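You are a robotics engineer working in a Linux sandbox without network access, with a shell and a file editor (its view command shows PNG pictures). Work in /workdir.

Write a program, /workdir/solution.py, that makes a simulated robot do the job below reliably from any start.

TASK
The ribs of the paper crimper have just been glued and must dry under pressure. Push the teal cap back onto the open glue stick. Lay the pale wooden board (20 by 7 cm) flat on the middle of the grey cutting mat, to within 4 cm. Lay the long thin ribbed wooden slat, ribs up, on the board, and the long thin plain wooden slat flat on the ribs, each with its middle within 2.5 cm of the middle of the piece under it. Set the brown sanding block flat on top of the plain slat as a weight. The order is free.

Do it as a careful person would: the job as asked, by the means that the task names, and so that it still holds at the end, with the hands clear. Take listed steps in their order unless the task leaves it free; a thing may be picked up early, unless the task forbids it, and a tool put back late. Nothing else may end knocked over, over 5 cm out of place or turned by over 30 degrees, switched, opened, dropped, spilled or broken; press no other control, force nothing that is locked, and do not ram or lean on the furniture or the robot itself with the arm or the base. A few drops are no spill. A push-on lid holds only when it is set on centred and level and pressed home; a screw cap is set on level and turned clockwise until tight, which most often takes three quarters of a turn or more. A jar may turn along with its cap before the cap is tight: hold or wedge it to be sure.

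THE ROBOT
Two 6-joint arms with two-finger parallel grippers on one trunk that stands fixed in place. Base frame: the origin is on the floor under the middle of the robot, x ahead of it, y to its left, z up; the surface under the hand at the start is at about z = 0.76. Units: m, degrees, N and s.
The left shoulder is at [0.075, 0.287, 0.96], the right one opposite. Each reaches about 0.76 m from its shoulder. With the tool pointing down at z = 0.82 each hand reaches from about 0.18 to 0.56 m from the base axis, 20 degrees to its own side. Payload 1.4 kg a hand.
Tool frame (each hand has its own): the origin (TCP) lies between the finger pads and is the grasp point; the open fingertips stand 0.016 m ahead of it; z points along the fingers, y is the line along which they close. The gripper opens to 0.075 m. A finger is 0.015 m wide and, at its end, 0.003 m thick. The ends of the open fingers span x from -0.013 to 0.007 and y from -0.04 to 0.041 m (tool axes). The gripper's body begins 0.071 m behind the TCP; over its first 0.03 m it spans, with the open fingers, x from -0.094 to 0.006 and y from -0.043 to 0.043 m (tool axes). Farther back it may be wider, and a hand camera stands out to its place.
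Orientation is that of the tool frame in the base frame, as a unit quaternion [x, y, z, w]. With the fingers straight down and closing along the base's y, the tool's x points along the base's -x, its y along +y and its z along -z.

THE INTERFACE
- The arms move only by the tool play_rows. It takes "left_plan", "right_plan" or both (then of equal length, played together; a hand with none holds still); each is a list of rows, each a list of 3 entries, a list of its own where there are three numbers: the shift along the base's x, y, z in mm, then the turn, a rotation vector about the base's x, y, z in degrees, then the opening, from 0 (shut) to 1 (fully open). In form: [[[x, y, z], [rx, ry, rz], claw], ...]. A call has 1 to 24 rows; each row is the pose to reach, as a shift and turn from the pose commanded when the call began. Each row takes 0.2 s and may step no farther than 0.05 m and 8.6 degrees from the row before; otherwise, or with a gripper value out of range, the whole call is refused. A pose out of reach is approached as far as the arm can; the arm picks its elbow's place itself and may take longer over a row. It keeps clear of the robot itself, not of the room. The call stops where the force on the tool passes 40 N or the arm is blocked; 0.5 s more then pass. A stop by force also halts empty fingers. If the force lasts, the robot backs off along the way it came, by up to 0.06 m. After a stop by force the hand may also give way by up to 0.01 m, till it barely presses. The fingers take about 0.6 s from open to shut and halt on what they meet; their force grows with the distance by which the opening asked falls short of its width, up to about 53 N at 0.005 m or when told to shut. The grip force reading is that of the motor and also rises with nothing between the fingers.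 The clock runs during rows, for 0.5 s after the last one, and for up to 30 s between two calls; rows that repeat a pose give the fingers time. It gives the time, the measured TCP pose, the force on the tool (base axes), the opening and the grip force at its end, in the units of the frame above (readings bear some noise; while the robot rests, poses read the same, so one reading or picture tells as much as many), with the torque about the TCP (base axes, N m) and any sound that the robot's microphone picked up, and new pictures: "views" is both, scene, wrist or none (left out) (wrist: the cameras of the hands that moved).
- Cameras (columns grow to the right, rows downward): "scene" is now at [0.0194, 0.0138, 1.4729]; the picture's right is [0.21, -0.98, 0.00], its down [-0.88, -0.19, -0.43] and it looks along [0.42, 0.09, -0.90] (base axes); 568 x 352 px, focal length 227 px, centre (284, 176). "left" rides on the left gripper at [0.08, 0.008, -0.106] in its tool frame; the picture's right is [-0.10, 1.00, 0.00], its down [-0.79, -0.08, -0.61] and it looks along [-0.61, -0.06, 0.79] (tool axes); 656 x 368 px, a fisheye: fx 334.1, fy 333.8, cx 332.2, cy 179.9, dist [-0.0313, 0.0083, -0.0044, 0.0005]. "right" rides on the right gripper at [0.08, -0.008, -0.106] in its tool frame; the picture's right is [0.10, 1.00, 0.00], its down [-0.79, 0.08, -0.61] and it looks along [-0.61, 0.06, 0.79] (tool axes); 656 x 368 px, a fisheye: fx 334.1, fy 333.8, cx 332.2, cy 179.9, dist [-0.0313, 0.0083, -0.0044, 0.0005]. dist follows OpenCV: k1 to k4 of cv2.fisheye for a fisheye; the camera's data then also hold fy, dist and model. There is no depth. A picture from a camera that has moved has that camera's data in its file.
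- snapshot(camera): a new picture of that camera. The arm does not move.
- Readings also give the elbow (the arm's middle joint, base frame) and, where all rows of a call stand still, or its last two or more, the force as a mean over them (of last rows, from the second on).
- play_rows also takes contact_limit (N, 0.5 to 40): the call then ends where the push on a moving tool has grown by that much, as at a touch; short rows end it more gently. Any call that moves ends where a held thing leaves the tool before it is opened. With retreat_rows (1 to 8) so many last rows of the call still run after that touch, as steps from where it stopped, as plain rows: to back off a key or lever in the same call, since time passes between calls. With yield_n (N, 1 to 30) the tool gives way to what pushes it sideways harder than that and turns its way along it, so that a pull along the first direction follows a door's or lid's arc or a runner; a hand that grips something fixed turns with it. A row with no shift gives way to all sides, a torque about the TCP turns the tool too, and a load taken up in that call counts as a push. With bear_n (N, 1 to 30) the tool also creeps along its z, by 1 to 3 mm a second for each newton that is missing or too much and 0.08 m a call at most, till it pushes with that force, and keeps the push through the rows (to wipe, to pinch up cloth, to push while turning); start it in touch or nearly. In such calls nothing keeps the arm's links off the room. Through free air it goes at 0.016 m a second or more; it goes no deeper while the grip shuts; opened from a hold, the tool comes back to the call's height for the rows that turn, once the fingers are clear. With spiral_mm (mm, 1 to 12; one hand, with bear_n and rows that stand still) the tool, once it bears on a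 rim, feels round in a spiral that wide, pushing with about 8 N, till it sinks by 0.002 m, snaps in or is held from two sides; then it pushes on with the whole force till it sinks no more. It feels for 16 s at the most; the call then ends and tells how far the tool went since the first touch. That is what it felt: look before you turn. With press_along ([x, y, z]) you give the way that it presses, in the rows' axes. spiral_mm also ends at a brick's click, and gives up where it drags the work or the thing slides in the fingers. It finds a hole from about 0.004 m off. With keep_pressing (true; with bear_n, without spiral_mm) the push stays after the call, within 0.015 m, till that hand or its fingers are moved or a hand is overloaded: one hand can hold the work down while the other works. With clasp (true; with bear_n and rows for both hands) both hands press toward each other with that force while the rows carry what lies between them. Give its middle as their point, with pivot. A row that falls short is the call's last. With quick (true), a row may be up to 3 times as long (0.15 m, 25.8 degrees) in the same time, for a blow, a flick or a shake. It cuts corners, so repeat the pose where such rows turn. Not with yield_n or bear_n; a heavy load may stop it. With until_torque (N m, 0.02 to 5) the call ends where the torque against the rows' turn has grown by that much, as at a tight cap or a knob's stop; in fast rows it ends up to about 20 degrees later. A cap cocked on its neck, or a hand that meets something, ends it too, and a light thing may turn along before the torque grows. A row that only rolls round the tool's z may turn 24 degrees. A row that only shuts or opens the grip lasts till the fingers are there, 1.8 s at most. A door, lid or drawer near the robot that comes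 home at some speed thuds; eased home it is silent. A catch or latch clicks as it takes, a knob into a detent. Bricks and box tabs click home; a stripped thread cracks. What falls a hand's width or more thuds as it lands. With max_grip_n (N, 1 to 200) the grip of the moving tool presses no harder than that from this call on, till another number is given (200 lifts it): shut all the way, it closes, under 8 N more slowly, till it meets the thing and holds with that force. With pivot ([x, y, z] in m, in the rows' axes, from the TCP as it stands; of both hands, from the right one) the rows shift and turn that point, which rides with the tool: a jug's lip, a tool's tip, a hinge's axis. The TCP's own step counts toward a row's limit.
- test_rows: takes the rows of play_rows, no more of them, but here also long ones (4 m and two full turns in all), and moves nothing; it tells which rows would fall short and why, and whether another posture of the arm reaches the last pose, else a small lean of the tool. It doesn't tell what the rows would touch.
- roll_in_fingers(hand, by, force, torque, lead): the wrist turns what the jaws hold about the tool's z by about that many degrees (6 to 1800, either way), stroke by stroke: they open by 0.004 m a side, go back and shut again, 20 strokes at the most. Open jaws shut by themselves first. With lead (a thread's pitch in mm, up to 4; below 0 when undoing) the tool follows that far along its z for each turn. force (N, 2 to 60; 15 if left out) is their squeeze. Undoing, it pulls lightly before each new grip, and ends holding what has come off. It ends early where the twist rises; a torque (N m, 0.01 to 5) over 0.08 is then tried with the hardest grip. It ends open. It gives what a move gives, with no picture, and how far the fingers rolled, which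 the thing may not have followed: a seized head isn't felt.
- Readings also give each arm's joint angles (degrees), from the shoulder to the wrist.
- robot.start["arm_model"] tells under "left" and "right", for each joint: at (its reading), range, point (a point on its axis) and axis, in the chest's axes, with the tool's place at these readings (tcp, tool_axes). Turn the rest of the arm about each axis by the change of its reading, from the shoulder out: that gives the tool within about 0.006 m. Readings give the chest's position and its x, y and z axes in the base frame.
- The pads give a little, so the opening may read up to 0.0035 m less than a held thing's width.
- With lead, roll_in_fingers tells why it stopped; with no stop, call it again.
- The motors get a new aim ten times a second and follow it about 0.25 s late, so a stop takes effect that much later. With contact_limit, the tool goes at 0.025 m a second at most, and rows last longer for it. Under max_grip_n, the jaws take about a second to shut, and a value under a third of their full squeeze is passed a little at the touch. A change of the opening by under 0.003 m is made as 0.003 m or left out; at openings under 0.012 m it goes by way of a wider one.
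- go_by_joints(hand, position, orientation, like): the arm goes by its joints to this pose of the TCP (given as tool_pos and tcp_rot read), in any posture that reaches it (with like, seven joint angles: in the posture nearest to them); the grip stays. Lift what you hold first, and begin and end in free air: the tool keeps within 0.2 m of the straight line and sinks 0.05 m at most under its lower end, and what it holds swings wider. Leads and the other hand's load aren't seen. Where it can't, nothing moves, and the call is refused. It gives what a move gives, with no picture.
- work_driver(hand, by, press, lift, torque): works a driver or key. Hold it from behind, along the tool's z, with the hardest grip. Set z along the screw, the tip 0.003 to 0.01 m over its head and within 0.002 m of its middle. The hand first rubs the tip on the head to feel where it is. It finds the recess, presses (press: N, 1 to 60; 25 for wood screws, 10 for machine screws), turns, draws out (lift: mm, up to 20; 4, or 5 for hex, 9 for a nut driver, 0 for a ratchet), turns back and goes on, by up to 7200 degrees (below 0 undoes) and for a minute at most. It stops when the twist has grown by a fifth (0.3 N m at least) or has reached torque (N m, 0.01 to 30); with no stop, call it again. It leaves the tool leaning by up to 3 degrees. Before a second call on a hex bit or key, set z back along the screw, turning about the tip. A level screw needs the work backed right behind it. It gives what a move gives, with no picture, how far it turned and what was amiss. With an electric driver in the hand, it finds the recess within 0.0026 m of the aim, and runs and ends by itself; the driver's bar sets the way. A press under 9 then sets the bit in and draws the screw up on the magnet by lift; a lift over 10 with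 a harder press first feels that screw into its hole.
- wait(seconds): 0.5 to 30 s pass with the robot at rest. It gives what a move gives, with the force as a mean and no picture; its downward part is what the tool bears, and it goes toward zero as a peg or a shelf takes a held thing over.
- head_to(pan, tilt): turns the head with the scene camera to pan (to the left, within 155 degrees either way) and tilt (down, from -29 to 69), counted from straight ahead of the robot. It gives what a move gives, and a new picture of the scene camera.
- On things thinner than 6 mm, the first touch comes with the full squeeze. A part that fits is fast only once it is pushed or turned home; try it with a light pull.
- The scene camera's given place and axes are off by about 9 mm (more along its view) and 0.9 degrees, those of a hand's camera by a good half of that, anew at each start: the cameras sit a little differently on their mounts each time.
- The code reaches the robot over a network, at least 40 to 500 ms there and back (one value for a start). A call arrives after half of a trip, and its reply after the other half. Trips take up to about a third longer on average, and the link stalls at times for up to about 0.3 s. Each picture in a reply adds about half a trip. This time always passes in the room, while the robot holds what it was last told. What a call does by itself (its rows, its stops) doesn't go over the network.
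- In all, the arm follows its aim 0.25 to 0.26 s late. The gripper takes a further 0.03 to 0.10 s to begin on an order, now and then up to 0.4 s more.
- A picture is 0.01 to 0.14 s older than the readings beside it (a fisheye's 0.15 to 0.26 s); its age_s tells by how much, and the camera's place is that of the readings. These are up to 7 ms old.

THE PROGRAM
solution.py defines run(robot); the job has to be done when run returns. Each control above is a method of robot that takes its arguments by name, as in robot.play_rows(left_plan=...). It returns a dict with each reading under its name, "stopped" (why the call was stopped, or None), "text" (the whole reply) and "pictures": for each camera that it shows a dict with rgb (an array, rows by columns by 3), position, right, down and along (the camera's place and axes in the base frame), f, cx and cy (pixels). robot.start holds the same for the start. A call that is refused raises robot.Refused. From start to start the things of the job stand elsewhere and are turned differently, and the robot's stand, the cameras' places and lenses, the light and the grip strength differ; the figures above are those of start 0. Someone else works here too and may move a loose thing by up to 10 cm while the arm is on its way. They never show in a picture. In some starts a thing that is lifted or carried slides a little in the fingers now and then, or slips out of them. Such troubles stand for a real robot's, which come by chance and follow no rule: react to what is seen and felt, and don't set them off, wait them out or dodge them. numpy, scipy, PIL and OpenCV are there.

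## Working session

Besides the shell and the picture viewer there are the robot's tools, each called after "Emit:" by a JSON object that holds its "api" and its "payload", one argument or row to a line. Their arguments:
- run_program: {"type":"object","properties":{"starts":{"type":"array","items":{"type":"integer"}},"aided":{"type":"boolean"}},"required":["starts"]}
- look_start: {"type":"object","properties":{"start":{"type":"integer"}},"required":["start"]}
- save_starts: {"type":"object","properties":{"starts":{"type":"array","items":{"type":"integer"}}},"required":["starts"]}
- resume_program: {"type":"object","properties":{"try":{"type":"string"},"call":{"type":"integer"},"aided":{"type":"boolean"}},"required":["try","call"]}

Start 0 reads:
time_s: 0.0
left_tool_pos: [0.2583, 0.0911, 1.0043]
left_tcp_rot: [0.001, 1.0, 0.001, 0.004]
left_wrist_force: [0.0, -0.9, -0.3]
left_moment: [-0.01, 0.02, -0.03]
left_opening: 0.075
left_grasp_force: 0.1
left_joint angles: [40.9, 10.5, 0.0, 87.5, 81.7, 90.3, 40.8]
left_elbow: [0.111, 0.2551, 1.22]
right_tool_pos: [0.3059, -0.1261, 0.9636]
right_tcp_rot: [-0.003, 1.0, 0.003, -0.005]
right_wrist_force: [-0.4, -0.1, -0.7]
right_moment: [0.03, 0.03, 0.05]
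right_opening: 0.075
right_grasp_force: 0.0
right_joint angles: [30.7, 14.9, 0.0, 91.6, 73.9, 89.5, 30.4]
right_elbow: [0.135, -0.2549, 1.2153]
chest position: [-0.0, -0.0001, 0.9599]
chest axes: [[1.0, 0.0, 0.0], [0.0, 1.0, 0.0], [0.0, 0.0, 1.0]]
head pan, tilt: [11.9, 64.5]
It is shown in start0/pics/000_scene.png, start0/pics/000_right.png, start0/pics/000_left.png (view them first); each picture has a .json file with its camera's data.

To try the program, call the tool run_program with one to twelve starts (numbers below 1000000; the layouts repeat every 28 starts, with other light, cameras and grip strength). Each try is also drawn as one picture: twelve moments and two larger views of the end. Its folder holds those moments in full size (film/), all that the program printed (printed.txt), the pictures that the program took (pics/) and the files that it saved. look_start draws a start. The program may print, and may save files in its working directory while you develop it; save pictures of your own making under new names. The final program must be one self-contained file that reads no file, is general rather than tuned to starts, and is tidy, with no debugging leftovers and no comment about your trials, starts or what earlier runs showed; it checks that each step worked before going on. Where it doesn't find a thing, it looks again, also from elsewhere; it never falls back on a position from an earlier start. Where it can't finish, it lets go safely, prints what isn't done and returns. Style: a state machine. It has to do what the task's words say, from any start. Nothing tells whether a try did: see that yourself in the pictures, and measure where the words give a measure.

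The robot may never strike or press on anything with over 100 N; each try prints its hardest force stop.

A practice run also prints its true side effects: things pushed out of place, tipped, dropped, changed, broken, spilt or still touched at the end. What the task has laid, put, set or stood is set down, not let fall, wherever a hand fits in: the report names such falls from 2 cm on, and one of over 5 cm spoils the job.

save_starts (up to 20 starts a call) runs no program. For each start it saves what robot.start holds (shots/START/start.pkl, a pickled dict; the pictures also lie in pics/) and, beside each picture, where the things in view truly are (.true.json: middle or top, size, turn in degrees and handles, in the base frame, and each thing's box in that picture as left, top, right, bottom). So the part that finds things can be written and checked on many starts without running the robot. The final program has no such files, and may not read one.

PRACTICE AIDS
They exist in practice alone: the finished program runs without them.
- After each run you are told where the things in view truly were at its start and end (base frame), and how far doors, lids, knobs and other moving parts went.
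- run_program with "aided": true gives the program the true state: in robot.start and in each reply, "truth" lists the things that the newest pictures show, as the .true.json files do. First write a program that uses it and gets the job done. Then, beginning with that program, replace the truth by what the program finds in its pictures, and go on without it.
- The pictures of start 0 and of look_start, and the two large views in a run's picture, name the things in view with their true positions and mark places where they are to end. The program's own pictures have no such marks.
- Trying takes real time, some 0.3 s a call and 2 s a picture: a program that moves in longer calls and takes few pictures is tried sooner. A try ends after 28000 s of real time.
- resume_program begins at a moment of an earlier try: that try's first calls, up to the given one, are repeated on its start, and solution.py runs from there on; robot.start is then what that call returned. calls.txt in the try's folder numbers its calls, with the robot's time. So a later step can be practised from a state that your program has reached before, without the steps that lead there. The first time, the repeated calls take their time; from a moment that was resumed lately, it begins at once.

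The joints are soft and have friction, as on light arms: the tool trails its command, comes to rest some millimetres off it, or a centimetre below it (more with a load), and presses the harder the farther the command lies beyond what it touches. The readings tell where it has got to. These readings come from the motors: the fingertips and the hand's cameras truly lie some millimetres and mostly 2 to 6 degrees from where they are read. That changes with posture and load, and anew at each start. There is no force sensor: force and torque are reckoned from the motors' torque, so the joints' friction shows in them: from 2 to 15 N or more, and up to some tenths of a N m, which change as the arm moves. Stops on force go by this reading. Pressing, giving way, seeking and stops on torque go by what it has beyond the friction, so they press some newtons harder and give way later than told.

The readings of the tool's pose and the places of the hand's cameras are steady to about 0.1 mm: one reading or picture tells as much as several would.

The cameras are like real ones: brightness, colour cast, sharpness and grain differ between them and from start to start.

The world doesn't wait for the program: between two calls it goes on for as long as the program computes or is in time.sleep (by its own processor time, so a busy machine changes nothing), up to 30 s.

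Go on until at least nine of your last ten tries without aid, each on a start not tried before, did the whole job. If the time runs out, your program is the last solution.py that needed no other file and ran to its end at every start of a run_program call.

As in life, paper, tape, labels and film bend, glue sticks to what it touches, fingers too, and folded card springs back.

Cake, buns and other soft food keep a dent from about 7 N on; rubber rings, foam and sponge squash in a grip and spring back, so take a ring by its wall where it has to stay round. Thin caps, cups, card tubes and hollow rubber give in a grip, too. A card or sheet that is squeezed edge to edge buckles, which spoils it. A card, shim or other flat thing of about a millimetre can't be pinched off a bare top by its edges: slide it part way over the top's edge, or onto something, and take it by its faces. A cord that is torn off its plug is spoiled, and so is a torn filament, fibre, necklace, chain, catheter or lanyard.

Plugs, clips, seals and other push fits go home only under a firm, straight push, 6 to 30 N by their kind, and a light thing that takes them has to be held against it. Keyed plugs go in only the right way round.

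```bash
cd /workdir; ls -laR . | head -50; cat start0/pics/*.json; nproc; free -g; python3 -c "import cv2, numpy, scipy; print(cv2.__version__, numpy.__version__, scipy.__version__)"; pip list 2>/dev/null
```

```text
.:
total 16
drwxr-xr-x  4 agent agent 4096 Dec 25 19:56 .
drwxr-xr-x 22 root  root  4096 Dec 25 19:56 ..
drwxr-xr-x  2 agent agent 4096 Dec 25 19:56 pics
drwxr-xr-x  3 agent agent 4096 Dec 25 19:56 start0

./pics:
total 8
drwxr-xr-x 2 agent agent 4096 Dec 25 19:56 .
drwxr-xr-x 4 agent agent 4096 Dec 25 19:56 ..

./start0:
total 12
drwxr-xr-x 3 agent agent 4096 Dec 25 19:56 .
drwxr-xr-x 4 agent agent 4096 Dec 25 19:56 ..
drwxr-xr-x 2 agent agent 4096 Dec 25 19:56 pics

./start0/pics:
total 1072
drwxr-xr-x 2 agent agent   4096 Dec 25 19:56 .
drwxr-xr-x 3 agent agent   4096 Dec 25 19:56 ..
-rw-r--r-- 1 agent agent    272 Jan  1  1970 000_left.json
-rw-r--r-- 1 agent agent 397703 Jan  1  1970 000_left.png
-rw-r--r-- 1 agent agent    275 Jan  1  1970 000_right.json
-rw-r--r-- 1 agent agent 371830 Jan  1  1970 000_right.png
-rw-r--r-- 1 agent agent    196 Jan  1  1970 000_scene.json
-rw-r--r-- 1 agent agent 301092 Jan  1  1970 000_scene.png
{"position": [0.1772, 0.0983, 1.1111], "right": [0.1002, 0.995, 0.002], "down": [0.7819, -0.0799, 0.6183], "along": [0.6153, -0.0604, -0.786], "f": 334.1, "cx": 332.2, "cy": 179.9, "fy": 333.8, "dist": [-0.0313, 0.0083, -0.0044, 0.0005], "model": "fisheye", "age_s": 0.25}{"position": [0.2271, -0.1355, 1.0717], "right": [-0.1022, 0.9948, 0.0053], "down": [0.7927, 0.0783, 0.6046], "along": [0.601, 0.0659, -0.7965], "f": 334.1, "cx": 332.2, "cy": 179.9, "fy": 333.8, "dist": [-0.0313, 0.0083, -0.0044, 0.0005], "model": "fisheye", "age_s": 0.155}{"position": [0.0194, 0.0138, 1.4729], "right": [0.2063, -0.9785, 0.0], "down": [-0.8833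, -0.1862, -0.4302], "along": [0.421, 0.0887, -0.9027], "f": 227.1, "cx": 284.0, "cy": 176.0, "age_s": 0.08}2
               total        used        free      shared  buff/cache   available
Mem:               3           0           3           0           0           3
Swap:              0           0           0
4.12.0 2.3.5 1.16.1
```

View /workdir/start0/pics/000_scene.png

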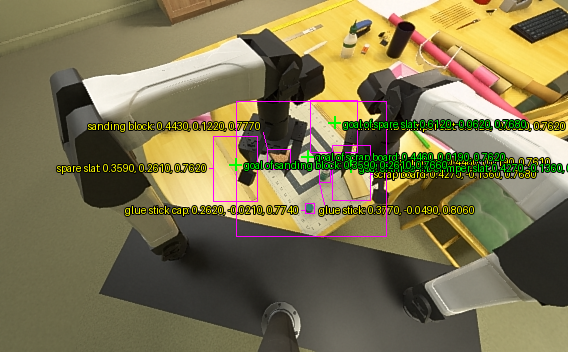

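View /workdir/start0/pics/000_right.png

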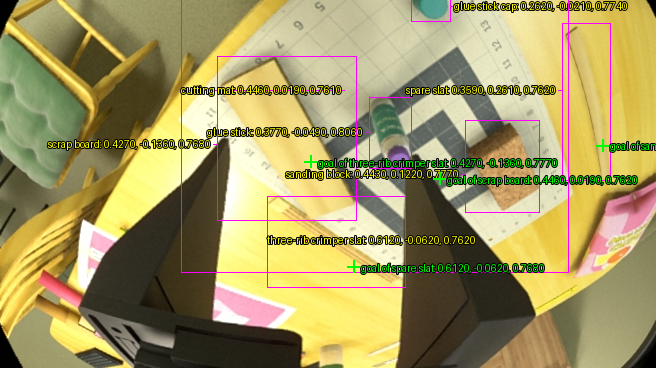

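View /workdir/start0/pics/000_left.png

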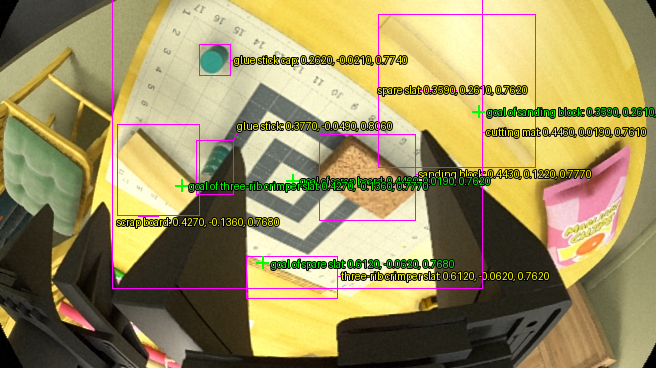

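Emit:
{"api": "save_starts", "payload": {
  "starts": [0,1,2,3,4,5,6,7,8,9,10,11,12,13]
}}

```text
shots/0: start.pkl, pics/000_scene.true.json, pics/000_right.true.json, pics/000_left.true.json
shots/1: start.pkl, pics/000_scene.true.json, pics/000_right.true.json, pics/000_left.true.json
shots/2: start.pkl, pics/000_scene.true.json, pics/000_right.true.json, pics/000_left.true.json
shots/3: start.pkl, pics/000_scene.true.json, pics/000_right.true.json, pics/000_left.true.json
shots/4: start.pkl, pics/000_scene.true.json, pics/000_right.true.json, pics/000_left.true.json
shots/5: start.pkl, pics/000_scene.true.json, pics/000_right.true.json, pics/000_left.true.json
shots/6: start.pkl, pics/000_scene.true.json, pics/000_right.true.json, pics/000_left.true.json
shots/7: start.pkl, pics/000_scene.true.json, pics/000_right.true.json, pics/000_left.true.json
shots/8: start.pkl, pics/000_scene.true.json, pics/000_right.true.json, pics/000_left.true.json
shots/9: start.pkl, pics/000_scene.true.json, pics/000_right.true.json, pics/000_left.true.json
shots/10: start.pkl, pics/000_scene.true.json, pics/000_right.true.json, pics/000_left.true.json
shots/11: start.pkl, pics/000_scene.true.json, pics/000_right.true.json, pics/000_left.true.json
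shots/12: start.pkl, pics/000_scene.true.json, pics/000_right.true.json, pics/000_left.true.json
shots/13: start.pkl, pics/000_scene.true.json, pics/000_right.true.json, pics/000_left.true.json
```

```bash
cd /workdir; ls -R shots/0; cat shots/0/pics/000_scene.true.json; echo; cat shots/0/pics/000_left.true.json; python3 -c "
import pickle
s=pickle.load(open('shots/0/start.pkl','rb'))
for k,v in s.items():
    if k=='pictures':
        for c,p in v.items(): print(c,{a:(b if a!='rgb' else b.shape) for a,b in p.items()})
    else: print(k,repr(v))
"
```

```text
shots/0:
pics
start.pkl

shots/0/pics:
000_left.json
000_left.png
000_left.true.json
000_right.json
000_right.png
000_right.true.json
000_scene.json
000_scene.png
000_scene.true.json
{"time_s": 0.0, "things": [{"name": "glue stick", "centre": [0.377, -0.049, 0.806], "size": [0.025, 0.025, 0.089], "yaw": -26.0, "tilt": 0, "foot_top_z": [0.762, 0.851], "box": [319, 165, 330, 182]}, {"name": "scrap board", "centre": [0.427, -0.136, 0.768], "size": [0.2, 0.06, 0.012], "yaw": -153.0, "tilt": 0, "foot_top_z": [0.762, 0.774], "box": [332, 145, 370, 200]}, {"name": "cutting mat", "top": [0.446, 0.019, 0.762], "size": [0.3, 0.45], "yaw": -45.0}, {"name": "three-rib crimper slat", "centre": [0.612, -0.062, 0.762], "size": [0.292, 0.02, 0.005], "yaw": 45.0, "tilt": 0, "foot_top_z": [0.76, 0.765], "box": [310, 100, 357, 152]}, {"name": "spare slat", "centre": [0.359, 0.261, 0.762], "size": [0.292, 0.02, 0.003], "yaw": 45.0, "tilt": 0, "foot_top_z": [0.76, 0.763], "box": [213, 136, 257, 201]}, {"name": "sanding block", "centre": [0.443, 0.122, 0.777], "size": [0.11, 0.062, 0.03], "yaw": 43.0, "tilt": 0, "foot_top_z": [0.762, 0.792], "box": [267, 149, 290, 169]}, {"name": "glue stick cap", "centre": [0.262, -0.021, 0.774], "size":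 [0.026, 0.025, 0.024], "yaw": -45.0, "tilt": 0, "foot_top_z": [0.762, 0.786], "box": [305, 203, 314, 213]}, {"name": "cutting mat", "centre": [0.446, 0.019, 0.761], "size": [0.322, 0.474, 0.002], "yaw": -45.0, "tilt": 0, "foot_top_z": [0.76, 0.762], "box": [236, 101, 386, 236]}]}
{"time_s": 0.0, "things": [{"name": "glue stick", "centre": [0.377, -0.049, 0.806], "size": [0.025, 0.025, 0.089], "yaw": -26.0, "tilt": 0, "foot_top_z": [0.762, 0.851], "box": [196, 140, 233, 194]}, {"name": "scrap board", "centre": [0.427, -0.136, 0.768], "size": [0.2, 0.06, 0.012], "yaw": -153.0, "tilt": 0, "foot_top_z": [0.762, 0.774], "box": [117, 124, 199, 215]}, {"name": "cutting mat", "top": [0.446, 0.019, 0.762], "size": [0.3, 0.45], "yaw": -45.0}, {"name": "three-rib crimper slat", "centre": [0.612, -0.062, 0.762], "size": [0.292, 0.02, 0.005], "yaw": 45.0, "tilt": 0, "foot_top_z": [0.76, 0.765], "box": [246, 256, 337, 298]}, {"name": "spare slat", "centre": [0.359, 0.261, 0.762], "size": [0.292, 0.02, 0.003], "yaw": 45.0, "tilt": 0, "foot_top_z": [0.76, 0.763], "box": [378, 14, 535, 167]}, {"name": "sanding block", "centre": [0.443, 0.122, 0.777], "size": [0.11, 0.062, 0.03], "yaw": 43.0, "tilt": 0, "foot_top_z": [0.762, 0.792], "box": [319, 134, 415, 220]}, {"name": "glue stick cap", "centre": [0.262, -0.021, 0.774], "size": [0.026, 0.025, 0.024], "yaw": -45.0, "tilt": 0, "foot_top_z": [0.762, 0.786], "box": [199, 44, 230, 75]}, {"name": "cutting mat", "centre": [0.446, 0.019, 0.761], "size": [0.322, 0.474, 0.002], "yaw": -45.0, "tilt": 0, "foot_top_z": [0.76, 0.762], "box": [112, -25, 482, 288]}]}stopped None
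text 'time_s: 0.0\nleft_tool_pos: [0.2583, 0.0911, 1.0043]\nleft_tcp_rot: [0.001, 1.0, 0.001, 0.004]\nleft_wrist_force: [0.0, -0.9, -0.3]\nleft_moment: [-0.01, 0.02, -0.03]\nleft_opening: 0.075\nleft_grasp_force: 0.1\nleft_joint angles: [40.9, 10.5, 0.0, 87.5, 81.7, 90.3, 40.8]\nleft_elbow: [0.111, 0.2551, 1.22]\nright_tool_pos: [0.3059, -0.1261, 0.9636]\nright_tcp_rot: [-0.003, 1.0, 0.003, -0.005]\nright_wrist_force: [-0.4, -0.1, -0.7]\nright_moment: [0.03, 0.03, 0.05]\nright_opening: 0.075\nright_grasp_force: 0.0\nright_joint angles: [30.7, 14.9, 0.0, 91.6, 73.9, 89.5, 30.4]\nright_elbow: [0.135, -0.2549, 1.2153]\nchest position: [-0.0, -0.0001, 0.9599]\nchest axes: [[1.0, 0.0, 0.0], [0.0, 1.0, 0.0], [0.0, 0.0, 1.0]]\nhead pan, tilt: [11.9, 64.5]'
time_s 0.0
left_tool_pos [0.2583, 0.0911, 1.0043]
left_tcp_rot [0.001, 1.0, 0.001, 0.004]
left_wrist_force [0.0, -0.9, -0.3]
left_moment [-0.01, 0.02, -0.03]
left_opening 0.075
left_grasp_force 0.1
left_joint angles [40.9, 10.5, 0.0, 87.5, 81.7, 90.3, 40.8]
left_elbow [0.111, 0.2551, 1.22]
right_tool_pos [0.3059, -0.1261, 0.9636]
right_tcp_rot [-0.003, 1.0, 0.003, -0.005]
right_wrist_force [-0.4, -0.1, -0.7]
right_moment [0.03, 0.03, 0.05]
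right_opening 0.075
right_grasp_force 0.0
right_joint angles [30.7, 14.9, 0.0, 91.6, 73.9, 89.5, 30.4]
right_elbow [0.135, -0.2549, 1.2153]
chest position [-0.0, -0.0001, 0.9599]
chest axes [[1.0, 0.0, 0.0], [0.0, 1.0, 0.0], [0.0, 0.0, 1.0]]
head pan, tilt [11.9, 64.5]
scene {'position': array([0.0194, 0.0138, 1.4729]), 'right': array([ 0.2063, -0.9785,  0.    ]), 'down': array([-0.8833, -0.1862, -0.4302]), 'along': array([ 0.421 ,  0.0887, -0.9027]), 'f': 227.1, 'cx': 284.0, 'cy': 176.0, 'age_s': 0.08, 'rgb': (352, 568, 3)}
right {'position': array([ 0.2271, -0.1355,  1.0717]), 'right': array([-0.1022,  0.9948,  0.0053]), 'down': array([0.7927, 0.0783, 0.6046]), 'along': array([ 0.601 ,  0.0659, -0.7965]), 'f': 334.1, 'cx': 332.2, 'cy': 179.9, 'fy': 333.8, 'dist': array([-0.0313,  0.0083, -0.0044,  0.0005]), 'model': 'fisheye', 'age_s': 0.155, 'rgb': (368, 656, 3)}
left {'position': array([0.1772, 0.0983, 1.1111]), 'right': array([0.1002, 0.995 , 0.002 ]), 'down': array([ 0.7819, -0.0799,  0.6183]), 'along': array([ 0.6153, -0.0604, -0.786 ]), 'f': 334.1, 'cx': 332.2, 'cy': 179.9, 'fy': 333.8, 'dist': array([-0.0313,  0.0083, -0.0044,  0.0005]), 'model': 'fisheye', 'age_s': 0.25, 'rgb': (368, 656, 3)}
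arm_model {'left': {'at': [40.95, 10.49, 0.0, 87.5, 81.73, 90.34, 40.85], 'range': [[-148.0, 173.0], [-88.0, 118.0], [0.0, 0.0], [2.0, 175.0], [-88.0, 88.0], [2.0, 178.0], [-118.0, 118.0]], 'point': [[0.06, 0.3, -0.0409], [0.0751, 0.2869, 0.0], [0.0751, 0.2869, 0.0], [0.1114, 0.2554, 0.2596], [0.3009, 0.0909, 0.285], [0.3311, 0.0648, 0.2112], [0.3015, 0.0907, 0.1757]], 'axis': [[0.0, 0.0, -1.0], [0.6554, 0.7553, 0.0], [0.0, 0.0, 0.0], [0.6554, 0.7553, 0.0], [0.6554, 0.7553, 0.0], [0.7553, -0.6553, 0.0049], [-0.0076, -0.0013, 1.0]], 'slides': [False, False, False, False, False, False, False], 'tcp': [0.2585, 0.091, 0.0443], 'tool_axes': [[-1.0, 0.0017, -0.0076], [0.0017, 1.0, 0.0013], [0.0076, 0.0013, -1.0]]}, 'right': {'at': [30.74, 14.87, 0.0, 91.57, 73.94, 89.48, 30.42], 'range': [[-148.0, 173.0], [-88.0, 118.0], [0.0, 0.0], [2.0, 175.0], [-88.0, 88.0], [2.0, 178.0], [-118.0, 118.0]], 'point': [[0.06, -0.3, -0.0409], [0.0772, -0.2898, 0.0], [0.0772, -0.2898, 0.0], [0.1354, -0.2551, 0.2552], [0.352, -0.1263, 0.2434], [0.3855, -0.1064, 0.1691], [0.3512, -0.1264, 0.1341]], 'axis': [[0.0, 0.0, 1.0], [-0.5112, 0.8595, 0.0], [0.0, 0.0, 0.0], [-0.5112, 0.8595, 0.0], [-0.5112, 0.8595, 0.0], [-0.8595, -0.5112, 0.0065], [-0.0102, 0.0044, -0.9999]], 'slides': [False, False, False, False, False, False, False], 'tcp': [0.3059, -0.1261, 0.0035], 'tool_axes': [[-0.9999, -0.0056, 0.0102], [-0.0056, 1.0, 0.0045], [-0.0102, 0.0044, -0.9999]]}}
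```

Emit:
{"api": "save_starts", "payload": {
  "starts": [14,15,16,17,18,19,20,21,22,23,24,25,26,27]
}}

```text
shots/14: start.pkl, pics/000_scene.true.json, pics/000_right.true.json, pics/000_left.true.json
shots/15: start.pkl, pics/000_scene.true.json, pics/000_right.true.json, pics/000_left.true.json
shots/16: start.pkl, pics/000_scene.true.json, pics/000_right.true.json, pics/000_left.true.json
shots/17: start.pkl, pics/000_scene.true.json, pics/000_right.true.json, pics/000_left.true.json
shots/18: start.pkl, pics/000_scene.true.json, pics/000_right.true.json, pics/000_left.true.json
shots/19: start.pkl, pics/000_scene.true.json, pics/000_right.true.json, pics/000_left.true.json
shots/20: start.pkl, pics/000_scene.true.json, pics/000_right.true.json, pics/000_left.true.json
shots/21: start.pkl, pics/000_scene.true.json, pics/000_right.true.json, pics/000_left.true.json
shots/22: start.pkl, pics/000_scene.true.json, pics/000_right.true.json, pics/000_left.true.json
shots/23: start.pkl, pics/000_scene.true.json, pics/000_right.true.json, pics/000_left.true.json
shots/24: start.pkl, pics/000_scene.true.json, pics/000_right.true.json, pics/000_left.true.json
shots/25: start.pkl, pics/000_scene.true.json, pics/000_right.true.json, pics/000_left.true.json
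shots/26: start.pkl, pics/000_scene.true.json, pics/000_right.true.json, pics/000_left.true.json
shots/27: start.pkl, pics/000_scene.true.json, pics/000_right.true.json, pics/000_left.true.json
```

```bash
cd /workdir; cat > summ.py <<'E'
import json,pickle,glob,os,sys
import numpy as np
for s in sorted(int(x) for x in os.listdir('shots')):
    st=pickle.load(open(f'shots/{s}/start.pkl','rb'))
    T={}
    for c in ['scene','left','right']:
        for t in json.load(open(f'shots/{s}/pics/000_{c}.true.json'))['things']:
            if 'centre' in t: T[t['name']]=t
    print('start',s,'L',st['left_tool_pos'],'R',st['right_tool_pos'],'head',st['head pan, tilt'],'cam',st['pictures']['scene']['position'],st['pictures']['scene']['f'], st['chest position'])
    for k in sorted(T):
        t=T[k]; print('   %-24s'%k,t['centre'],t['size'],t['yaw'],t['tilt'],t['foot_top_z'])
E
python3 summ.py
```

```text
start 0 L [0.2583, 0.0911, 1.0043] R [0.3059, -0.1261, 0.9636] head [11.9, 64.5] cam [0.0194 0.0138 1.4729] 227.1 [-0.0, -0.0001, 0.9599]
   cutting mat              [0.446, 0.019, 0.761] [0.322, 0.474, 0.002] -45.0 0 [0.76, 0.762]
   glue stick               [0.377, -0.049, 0.806] [0.025, 0.025, 0.089] -26.0 0 [0.762, 0.851]
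   glue stick cap           [0.262, -0.021, 0.774] [0.026, 0.025, 0.024] -45.0 0 [0.762, 0.786]
   sanding block            [0.443, 0.122, 0.777] [0.11, 0.062, 0.03] 43.0 0 [0.762, 0.792]
   scrap board              [0.427, -0.136, 0.768] [0.2, 0.06, 0.012] -153.0 0 [0.762, 0.774]
   spare slat               [0.359, 0.261, 0.762] [0.292, 0.02, 0.003] 45.0 0 [0.76, 0.763]
   three-rib crimper slat   [0.612, -0.062, 0.762] [0.292, 0.02, 0.005] 45.0 0 [0.76, 0.765]
start 1 L [0.3491, 0.1856, 0.963] R [0.3058, -0.129, 0.9632] head [-6.4, 60.1] cam [ 0.0264 -0.0082  1.4783] 243.8 [0.0001, 0.0001, 0.96]
   cutting mat              [0.517, 0.019, 0.761] [0.322, 0.474, 0.002] -45.0 0 [0.76, 0.762]
   glue stick               [0.392, 0.072, 0.806] [0.025, 0.025, 0.089] -90.0 0 [0.762, 0.851]
   glue stick cap           [0.332, -0.021, 0.774] [0.026, 0.025, 0.024] -45.0 0 [0.762, 0.786]
   sanding block            [0.598, 0.078, 0.777] [0.11, 0.062, 0.03] 16.0 0 [0.762, 0.792]
   scrap board              [0.482, -0.166, 0.768] [0.2, 0.06, 0.012] 35.0 0 [0.762, 0.774]
   spare slat               [0.385, 0.142, 0.762] [0.292, 0.02, 0.003] 45.0 0 [0.76, 0.763]
   three-rib crimper slat   [0.731, -0.16, 0.762] [0.292, 0.02, 0.005] 45.0 0 [0.76, 0.765]
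start 2 L [0.2574, 0.0888, 0.9948] R [0.2779, -0.1841, 1.028] head [10.2, 65.8] cam [0.0179 0.0115 1.4715] 255.6 [0.0001, 0.0002, 0.9601]
   cutting mat              [0.482, -0.017, 0.761] [0.322, 0.474, 0.002] -45.0 0 [0.76, 0.762]
   glue stick               [0.283, -0.107, 0.806] [0.025, 0.025, 0.089] 60.0 0 [0.762, 0.851]
   glue stick cap           [0.297, -0.057, 0.774] [0.026, 0.025, 0.024] -45.0 0 [0.762, 0.786]
   sanding block            [0.477, 0.091, 0.777] [0.11, 0.062, 0.03] -21.0 0 [0.762, 0.792]
   scrap board              [0.457, -0.165, 0.768] [0.2, 0.06, 0.012] 50.0 0 [0.762, 0.774]
   spare slat               [0.32, 0.089, 0.762] [0.292, 0.02, 0.003] 45.0 0 [0.76, 0.763]
   three-rib crimper slat   [0.583, -0.164, 0.762] [0.292, 0.02, 0.005] 45.0 0 [0.76, 0.765]
start 3 L [0.3387, 0.1998, 0.9617] R [0.2568, -0.0935, 1.0189] head [-6.6, 53.8] cam [ 0.0344 -0.0093  1.4868] 241.0 [0.0, -0.0, 0.9601]
   cutting mat              [0.517, 0.019, 0.761] [0.322, 0.474, 0.002] -45.0 0 [0.76, 0.762]
   glue stick               [0.513, 0.105, 0.806] [0.025, 0.025, 0.089] -107.0 0 [0.762, 0.851]
   glue stick cap           [0.332, -0.021, 0.774] [0.026, 0.025, 0.024] -45.0 0 [0.762, 0.786]
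   sanding block            [0.598, 0.209, 0.777] [0.11, 0.062, 0.03] 81.0 0 [0.762, 0.792]
   scrap board              [0.488, -0.066, 0.768] [0.2, 0.06, 0.012] 58.0 0 [0.762, 0.774]
   spare slat               [0.379, 0.205, 0.762] [0.292, 0.02, 0.003] 45.0 0 [0.76, 0.763]
   three-rib crimper slat   [0.616, -0.278, 0.762] [0.292, 0.02, 0.005] 45.0 0 [0.76, 0.765]
start 4 L [0.2543, 0.4724, 0.9624] R [0.3077, -0.1267, 0.9629] head [12.0, 59.7] cam [0.0258 0.0153 1.4789] 251.6 [0.0, -0.0001, 0.9599]
   cutting mat              [0.517, 0.019, 0.761] [0.322, 0.474, 0.002] -45.0 0 [0.76, 0.762]
   glue stick               [0.544, 0.087, 0.806] [0.025, 0.025, 0.089] 154.0 0 [0.762, 0.851]
   glue stick cap           [0.332, -0.021, 0.774] [0.026, 0.025, 0.024] -45.0 0 [0.762, 0.786]
   sanding block            [0.486, 0.155, 0.777] [0.11, 0.062, 0.03] -164.0 0 [0.762, 0.792]
   scrap board              [0.45, -0.146, 0.768] [0.2, 0.06, 0.012] -33.0 0 [0.762, 0.774]
   spare slat               [0.346, 0.202, 0.762] [0.292, 0.02, 0.003] 45.0 0 [0.76, 0.763]
   three-rib crimper slat   [0.601, -0.197, 0.762] [0.292, 0.02, 0.005] 45.0 0 [0.76, 0.765]
start 5 L [0.3203, 0.0922, 0.9635] R [0.3038, -0.1356, 0.9625] head [3.4, 67.0] cam [0.017  0.0037 1.4702] 224.0 [0.0, -0.0002, 0.9599]
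   cutting mat              [0.482, -0.017, 0.761] [0.322, 0.474, 0.002] -45.0 0 [0.76, 0.762]
   glue stick               [0.346, -0.027, 0.806] [0.025, 0.025, 0.089] 134.0 0 [0.762, 0.851]
   glue stick cap           [0.297, -0.056, 0.774] [0.026, 0.025, 0.024] -45.0 0 [0.762, 0.786]
   sanding block            [0.583, 0.091, 0.777] [0.11, 0.062, 0.03] 158.0 0 [0.762, 0.792]
   scrap board              [0.411, -0.186, 0.768] [0.2, 0.06, 0.012] -43.0 0 [0.762, 0.774]
   spare slat               [0.273, 0.106, 0.762] [0.292, 0.02, 0.003] 45.0 0 [0.76, 0.763]
   three-rib crimper slat   [0.645, -0.189, 0.762] [0.292, 0.02, 0.005] 45.0 0 [0.76, 0.765]
start 6 L [0.2722, 0.0268, 0.9956] R [0.3395, -0.2763, 0.9625] head [-30.1, 65.8] cam [ 0.0102 -0.0325  1.4715] 237.7 [0.0002, -0.0001, 0.9599]
   ballpoint pen            [0.665, -0.477, 0.768] [0.122, 0.015, 0.017] -144.0 0 [0.759, 0.777]
   cutting mat              [0.482, -0.088, 0.761] [0.322, 0.474, 0.002] -45.0 0 [0.76, 0.762]
   glue stick               [0.316, -0.077, 0.806] [0.025, 0.025, 0.089] -98.0 0 [0.762, 0.851]
   glue stick cap           [0.297, -0.127, 0.774] [0.026, 0.025, 0.024] -45.0 0 [0.762, 0.786]
   sanding block            [0.564, -0.045, 0.777] [0.11, 0.062, 0.03] 40.0 0 [0.762, 0.792]
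   scrap board              [0.46, -0.238, 0.768] [0.2, 0.06, 0.012] -107.0 0 [0.762, 0.774]
   spare slat               [0.369, 0.075, 0.762] [0.292, 0.02, 0.003] 45.0 0 [0.76, 0.763]
   three-rib crimper slat   [0.577, -0.325, 0.762] [0.292, 0.02, 0.005] 45.0 0 [0.76, 0.765]
start 7 L [0.3081, 0.127, 0.9927] R [0.3288, -0.2125, 0.9621] head [-16.0, 63.0] cam [ 0.0208 -0.0192  1.4736] 272.7 [0.0, -0.0, 0.96]
   cutting mat              [0.552, -0.017, 0.761] [0.322, 0.474, 0.002] -45.0 0 [0.76, 0.762]
   glue stick               [0.313, -0.06, 0.806] [0.025, 0.025, 0.089] -43.0 0 [0.762, 0.851]
   glue stick cap           [0.368, -0.057, 0.774] [0.026, 0.025, 0.024] -45.0 0 [0.762, 0.786]
   sanding block            [0.6, 0.157, 0.777] [0.11, 0.062, 0.03] 126.0 0 [0.762, 0.792]
   scrap board              [0.533, -0.096, 0.768] [0.2, 0.06, 0.012] 105.0 0 [0.762, 0.774]
   spare slat               [0.346, 0.062, 0.762] [0.292, 0.02, 0.003] 45.0 0 [0.76, 0.763]
   three-rib crimper slat   [0.677, -0.294, 0.762] [0.292, 0.02, 0.005] 45.0 0 [0.76, 0.765]
start 8 L [0.3101, 0.1236, 0.9626] R [0.3085, -0.1271, 0.9835] head [-4.6, 61.4] cam [ 0.0249 -0.0057  1.4767] 262.6 [-0.0001, 0.0, 0.9599]
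   cutting mat              [0.517, 0.019, 0.761] [0.322, 0.474, 0.002] -45.0 0 [0.76, 0.762]
   glue stick               [0.503, -0.003, 0.806] [0.025, 0.025, 0.089] -44.0 0 [0.762, 0.851]
   glue stick cap           [0.332, -0.021, 0.774] [0.026, 0.025, 0.024] -45.0 0 [0.762, 0.786]
   sanding block            [0.574, 0.085, 0.777] [0.11, 0.062, 0.03] -177.0 0 [0.762, 0.792]
   scrap board              [0.475, -0.114, 0.768] [0.2, 0.06, 0.012] 154.0 0 [0.762, 0.774]
   spare slat               [0.312, 0.093, 0.762] [0.292, 0.02, 0.003] 45.0 0 [0.76, 0.763]
   three-rib crimper slat   [0.68, -0.186, 0.762] [0.292, 0.02, 0.005] 45.0 0 [0.76, 0.765]
start 9 L [0.3135, 0.1106, 0.9629] R [0.2965, -0.1503, 1.026] head [5.3, 64.9] cam [0.0199 0.0061 1.4725] 244.2 [0.0, 0.0001, 0.96]
   cutting mat              [0.517, 0.019, 0.761] [0.322, 0.474, 0.002] -45.0 0 [0.76, 0.762]
   glue stick               [0.321, -0.075, 0.806] [0.025, 0.025, 0.089] -129.0 0 [0.762, 0.851]
   glue stick cap           [0.332, -0.021, 0.774] [0.026, 0.025, 0.024] -45.0 0 [0.762, 0.786]
   sanding block            [0.578, 0.12, 0.777] [0.11, 0.062, 0.03] 102.0 0 [0.762, 0.792]
   scrap board              [0.456, -0.144, 0.768] [0.2, 0.06, 0.012] -141.0 0 [0.762, 0.774]
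   spare slat               [0.286, 0.138, 0.762] [0.292, 0.02, 0.003] 45.0 0 [0.76, 0.763]
   three-rib crimper slat   [0.771, -0.112, 0.762] [0.292, 0.02, 0.005] 45.0 0 [0.76, 0.765]
start 10 L [0.2992, 0.1491, 0.9623] R [0.3211, -0.0934, 0.963] head [1.4, 66.0] cam [0.0186 0.0017 1.4713] 230.5 [-0.0001, 0.0, 0.96]
   cutting mat              [0.482, 0.054, 0.761] [0.322, 0.474, 0.002] -45.0 0 [0.76, 0.762]
   glue stick               [0.385, 0.021, 0.806] [0.025, 0.025, 0.089] 3.0 0 [0.762, 0.851]
   glue stick cap           [0.297, 0.014, 0.774] [0.026, 0.025, 0.024] -45.0 0 [0.762, 0.786]
   sanding block            [0.566, 0.131, 0.777] [0.11, 0.062, 0.03] 176.0 0 [0.762, 0.792]
   scrap board              [0.491, -0.085, 0.768] [0.2, 0.06, 0.012] -142.0 0 [0.762, 0.774]
   spare slat               [0.314, 0.242, 0.762] [0.292, 0.02, 0.003] 45.0 0 [0.76, 0.763]
   three-rib crimper slat   [0.692, -0.052, 0.762] [0.292, 0.02, 0.005] 45.0 0 [0.76, 0.765]
start 11 L [0.3017, 0.1409, 1.0023] R [0.3041, -0.1379, 1.0001] head [-15.3, 56.9] cam [ 0.0284 -0.0203  1.4826] 273.6 [-0.0, -0.0001, 0.96]
   cutting mat              [0.482, -0.017, 0.761] [0.322, 0.474, 0.002] -45.0 0 [0.76, 0.762]
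   glue stick               [0.351, -0.095, 0.806] [0.025, 0.025, 0.089] -158.0 0 [0.762, 0.851]
   glue stick cap           [0.297, -0.056, 0.774] [0.026, 0.025, 0.024] -45.0 0 [0.762, 0.786]
   sanding block            [0.467, 0.074, 0.777] [0.11, 0.062, 0.03] -96.0 0 [0.762, 0.792]
   scrap board              [0.492, -0.116, 0.768] [0.2, 0.06, 0.012] 32.0 0 [0.762, 0.774]
   spare slat               [0.337, 0.185, 0.762] [0.292, 0.02, 0.003] 45.0 0 [0.76, 0.763]
   three-rib crimper slat   [0.705, -0.091, 0.762] [0.292, 0.02, 0.005] 45.0 0 [0.76, 0.765]
start 12 L [0.2542, 0.4734, 0.9606] R [0.307, -0.1272, 0.9626] head [-7.8, 64.0] cam [ 0.0209 -0.0092  1.4736] 267.8 [0.0001, -0.0001, 0.96]
   cutting mat              [0.482, -0.017, 0.761] [0.322, 0.474, 0.002] -45.0 0 [0.76, 0.762]Traceback (most recent call last):
  File "/workdir/summ.py", line 11, in <module>
    t=T[k]; print('   %-24s'%k,t['centre'],t['size'],t['yaw'],t['tilt'],t['foot_top_z'])
                                           ~^^^^^^^^
KeyError: 'size'
```

```bash
cd /workdir; cat > summ.py <<'E'
import json,pickle,glob,os,sys
import numpy as np
for s in sorted(int(x) for x in os.listdir('shots')):
    if s<int(sys.argv[1]): continue
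    st=pickle.load(open(f'shots/{s}/start.pkl','rb'))
    T={}
    for c in ['scene','left','right']:
        for t in json.load(open(f'shots/{s}/pics/000_{c}.true.json'))['things']:
            if 'centre' in t and 'size' in t: T[t['name']]=t
            elif 'top' not in t: print('??',t)
    print('start',s,'L',st['left_tool_pos'],'R',st['right_tool_pos'], st['pictures']['scene']['f'])
    print('   '+' | '.join('%s %s %s'%(k.replace('three-rib crimper','rib').replace('glue stick cap','cap'),T[k]['centre'][:2],T[k]['yaw']) + ('' if T[k]['tilt']==0 else ' TILT %s'%T[k]['tilt']) for k in sorted(T)))
    if s==12: S0={k:T[k].get('size') for k in T}
    print('   sizes',[T[k]['size'] for k in sorted(T)]) if s%7==0 else None
E
python3 summ.py 12
```

```text
?? {'name': 'finished prop bag', 'centre': [0.637, 0.495, 0.783], 'corners': [[0.733, 0.632, 0.779], [0.475, 0.538, 0.778], [0.54, 0.359, 0.777], [0.798, 0.453, 0.777]], 'top_z': 0.812, 'box': [62, 76, 144, 161]}
?? {'name': 'finished prop bag', 'centre': [0.637, 0.495, 0.783], 'corners': [[0.733, 0.632, 0.779], [0.475, 0.538, 0.778], [0.54, 0.359, 0.777], [0.798, 0.453, 0.777]], 'top_z': 0.812, 'box': [279, 225, 446, 340]}
?? {'name': 'finished prop bag', 'centre': [0.637, 0.495, 0.783], 'corners': [[0.733, 0.632, 0.779], [0.475, 0.538, 0.778], [0.54, 0.359, 0.777], [0.798, 0.453, 0.777]], 'top_z': 0.812, 'box': [547, 222, 653, 315]}
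start 12 L [0.2542, 0.4734, 0.9606] R [0.307, -0.1272, 0.9626] 267.8
   cutting mat [0.482, -0.017] -45.0 | glue stick [0.45, 0.127] -83.0 | cap [0.297, -0.057] -45.0 | sanding block [0.498, 0.024] -73.0 | scrap board [0.424, -0.134] 144.0 | spare slat [0.348, 0.249] 45.0 | rib slat [0.681, -0.135] 45.0
?? {'name': 'pen button', 'centre': [0.576, -0.409, 0.767], 'moves': 'slides', 'axis': [0.81, 0.59, -0.01], 'now': -0.0, 'shut_open': [0.0, 0.005]}
?? {'name': 'pen button', 'centre': [0.576, -0.409, 0.767], 'moves': 'slides', 'axis': [0.81, 0.59, -0.01], 'now': -0.0, 'shut_open': [0.0, 0.005]}
?? {'name': 'pen button', 'centre': [0.576, -0.409, 0.767], 'moves': 'slides', 'axis': [0.81, 0.59, -0.01], 'now': -0.0, 'shut_open': [0.0, 0.005], 'box': [96, 220, 104, 227]}
start 13 L [0.3458, 0.1923, 0.9626] R [0.3188, -0.1018, 0.9627] 215.9
   cutting mat [0.446, 0.019] -45.0 | glue stick [0.349, 0.069] -72.0 | cap [0.262, -0.021] -45.0 | sanding block [0.469, 0.089] 142.0 | scrap board [0.388, -0.141] -15.0 | spare slat [0.245, 0.104] 45.0 | rib slat [0.704, -0.146] 45.0
start 14 L [0.3008, 0.1433, 0.9623] R [0.3045, -0.1354, 1.0074] 243.0
   cutting mat [0.517, 0.019] -45.0 | glue stick [0.415, 0.029] -59.0 | cap [0.332, -0.021] -45.0 | sanding block [0.602, 0.157] 83.0 | scrap board [0.494, -0.153] -112.0 | spare slat [0.43, 0.228] 45.0 | rib slat [0.772, -0.161] 45.0
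   sizes [[0.322, 0.474, 0.002], [0.025, 0.025, 0.089], [0.026, 0.025, 0.024], [0.11, 0.062, 0.03], [0.2, 0.06, 0.012], [0.292, 0.02, 0.003], [0.292, 0.02, 0.005]]
start 15 L [0.3415, 0.2003, 0.9629] R [0.3203, -0.0933, 0.9637] 259.2
   cutting mat [0.517, 0.019] -45.0 | glue stick [0.449, 0.151] 60.0 | cap [0.332, -0.021] -45.0 | sanding block [0.591, 0.168] 145.0 | scrap board [0.507, -0.052] -148.0 | spare slat [0.392, 0.202] 45.0 | rib slat [0.739, -0.04] 45.0
start 16 L [0.3235, 0.08, 0.9639] R [0.3045, -0.138, 0.9628] 246.9
   cutting mat [0.517, -0.052] -45.0 | glue stick [0.47, -0.025] 40.0 | cap [0.332, -0.092] -45.0 | sanding block [0.503, 0.082] 144.0 | scrap board [0.51, -0.166] 33.0 | spare slat [0.354, 0.139] 45.0 | rib slat [0.707, -0.151] 45.0
?? {'name': 'finished prop bag', 'centre': [0.637, 0.424, 0.783], 'corners': [[0.733, 0.561, 0.779], [0.475, 0.467, 0.778], [0.54, 0.288, 0.777], [0.798, 0.382, 0.777]], 'top_z': 0.812, 'box': [8, 140, 111, 240]}
?? {'name': 'finished prop bag', 'centre': [0.637, 0.424, 0.783], 'corners': [[0.733, 0.561, 0.779], [0.475, 0.467, 0.778], [0.54, 0.288, 0.777], [0.798, 0.382, 0.777]], 'top_z': 0.812, 'box': [252, 171, 424, 298]}
?? {'name': 'finished prop bag', 'centre': [0.637, 0.424, 0.783], 'corners': [[0.733, 0.561, 0.779], [0.475, 0.467, 0.778], [0.54, 0.288, 0.777], [0.798, 0.382, 0.777]], 'top_z': 0.812, 'box': [569, 205, 670, 308]}
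start 17 L [0.2888, 0.4227, 1.0043] R [0.3348, -0.2086, 0.9626] 272.2
   cutting mat [0.482, -0.088] -45.0 | glue stick [0.399, -0.004] 69.0 | cap [0.297, -0.127] -45.0 | sanding block [0.505, 0.064] 106.0 | scrap board [0.506, -0.175] 81.0 | spare slat [0.298, 0.026] 45.0 | rib slat [0.663, -0.356] 45.0
start 18 L [0.3163, 0.1024, 0.9634] R [0.3376, -0.2019, 0.9622] 243.3
   ballpoint pen [0.665, -0.406] -144.0 | cutting mat [0.482, -0.017] -45.0 | glue stick [0.365, -0.133] 143.0 | cap [0.297, -0.057] -45.0 | sanding block [0.487, 0.012] 45.0 | scrap board [0.474, -0.162] 61.0 | spare slat [0.312, 0.153] 45.0 | rib slat [0.598, -0.275] 45.0
start 19 L [0.3157, 0.11, 0.9625] R [0.3151, -0.1085, 0.9627] 238.0
   cutting mat [0.482, -0.017] -45.0 | glue stick [0.429, 0.032] 13.0 | cap [0.297, -0.057] -45.0 | sanding block [0.542, 0.138] 39.0 | scrap board [0.471, -0.089] 83.0 | spare slat [0.363, 0.177] 45.0 | rib slat [0.66, -0.308] 45.0
?? {'name': 'pen button', 'centre': [0.268, -0.397, 0.767], 'moves': 'slides', 'axis': [0.99, -0.15, -0.01], 'now': -0.0, 'shut_open': [0.0, 0.005]}
?? {'name': 'pen button', 'centre': [0.268, -0.397, 0.767], 'moves': 'slides', 'axis': [0.99, -0.15, -0.01], 'now': -0.0, 'shut_open': [0.0, 0.005], 'box': [-16, 119, -9, 128]}
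?? {'name': 'pen button', 'centre': [0.268, -0.397, 0.767], 'moves': 'slides', 'axis': [0.99, -0.15, -0.01], 'now': -0.0, 'shut_open': [0.0, 0.005], 'box': [104, -5, 115, 8]}
start 20 L [0.3027, 0.1421, 0.963] R [0.3133, -0.1184, 0.9838] 251.3
   ballpoint pen [0.333, -0.407] 171.0 | cutting mat [0.479, -0.002] -90.0 | glue stick [0.359, 0.035] 52.0 | cap [0.32, 0.1] -90.0 | sanding block [0.573, 0.077] 113.0 | scrap board [0.415, -0.085] 164.0 | spare slat [0.388, 0.274] 0.0 | rib slat [0.542, -0.309] 0.0
start 21 L [0.3471, 0.184, 0.9617] R [0.3034, -0.1388, 0.9625] 244.1
   cutting mat [0.517, 0.019] -45.0 | glue stick [0.49, 0.066] -94.0 | cap [0.332, -0.021] -45.0 | sanding block [0.588, 0.063] -138.0 | scrap board [0.458, -0.156] -2.0 | spare slat [0.373, 0.265] 45.0 | rib slat [0.73, -0.042] 45.0
   sizes [[0.322, 0.474, 0.002], [0.025, 0.025, 0.089], [0.026, 0.025, 0.024], [0.11, 0.062, 0.03], [0.2, 0.06, 0.012], [0.292, 0.02, 0.003], [0.292, 0.02, 0.005]]
start 22 L [0.314, 0.1142, 0.9627] R [0.2513, -0.1047, 1.0231] 239.2
   cutting mat [0.482, -0.017] -45.0 | glue stick [0.367, 0.04] 39.0 | cap [0.297, -0.057] -45.0 | sanding block [0.459, 0.117] -15.0 | scrap board [0.422, -0.132] -9.0 | spare slat [0.371, 0.202] 45.0 | rib slat [0.727, -0.1] 45.0
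start 23 L [0.2646, 0.0635, 0.9634] R [0.3535, -0.1741, 0.9627] 246.4
   ballpoint pen [0.665, -0.406] -144.0 | cutting mat [0.482, -0.017] -45.0 | glue stick [0.242, -0.045] -30.0 | cap [0.297, -0.057] -45.0 | sanding block [0.53, 0.108] -77.0 | scrap board [0.549, -0.113] 49.0 | spare slat [0.269, 0.12] 45.0 | rib slat [0.665, -0.264] 45.0
start 24 L [0.3046, 0.1344, 0.9971] R [0.3215, -0.0864, 0.9626] 278.4
   cutting mat [0.446, 0.019] -45.0 | glue stick [0.303, 0.073] 106.0 | cap [0.262, -0.021] -45.0 | sanding block [0.431, 0.099] -144.0 | scrap board [0.452, -0.104] -86.0 | spare slat [0.38, 0.231] 45.0 | rib slat [0.581, -0.194] 45.0
start 25 L [0.2586, 0.0825, 1.0076] R [0.2843, -0.1724, 1.0072] 277.7
   cutting mat [0.482, -0.087] -45.0 | glue stick [0.48, -0.098] -66.0 | cap [0.297, -0.127] -45.0 | sanding block [0.527, 0.127] 57.0 | scrap board [0.384, -0.218] 87.0 | spare slat [0.401, 0.127] 45.0 | rib slat [0.664, -0.231] 45.0
start 26 L [0.2865, 0.1694, 1.0263] R [0.3183, -0.0996, 0.9631] 242.9
   cutting mat [0.482, -0.017] -45.0 | glue stick [0.508, 0.059] -134.0 | cap [0.297, -0.056] -45.0 | sanding block [0.608, 0.109] 96.0 | scrap board [0.492, -0.066] 111.0 | spare slat [0.44, 0.25] 45.0 | rib slat [0.687, -0.148] 45.0
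start 27 L [0.3132, 0.1124, 0.9634] R [0.3089, -0.1242, 0.9939] 248.1
   cutting mat [0.482, -0.017] -45.0 | glue stick [0.349, 0.006] 163.0 | cap [0.297, -0.057] -45.0 | sanding block [0.462, 0.075] -67.0 | scrap board [0.479, -0.122] 72.0 | spare slat [0.283, 0.192] 45.0 | rib slat [0.743, -0.203] 45.0
```

```bash
cd /workdir; cat > mont.py <<'E'
import cv2,sys,numpy as np
def mont(files,out,cols=3,scale=1.0):
    ims=[cv2.imread(f) for f in files]
    h=max(i.shape[0] for i in ims); w=max(i.shape[1] for i in ims)
    rows=(len(ims)+cols-1)//cols
    M=np.zeros((rows*h,cols*w,3),np.uint8)
    for k,i in enumerate(ims):
        M[k//cols*h:k//cols*h+i.shape[0],k%cols*w:k%cols*w+i.shape[1]]=i
    if scale!=1: M=cv2.resize(M,None,fx=scale,fy=scale,interpolation=cv2.INTER_CUBIC if scale>1 else cv2.INTER_AREA)
    cv2.imwrite(out,M)
if __name__=='__main__':
    mont(sys.argv[4:],sys.argv[1],int(sys.argv[2]),float(sys.argv[3]))
E
python3 mont.py /tmp/m.png 3 1 $(for s in 0 1 2 3; do for c in scene left right; do echo shots/$s/pics/000_$c.png; done; done)
```

```text
(no output)
```

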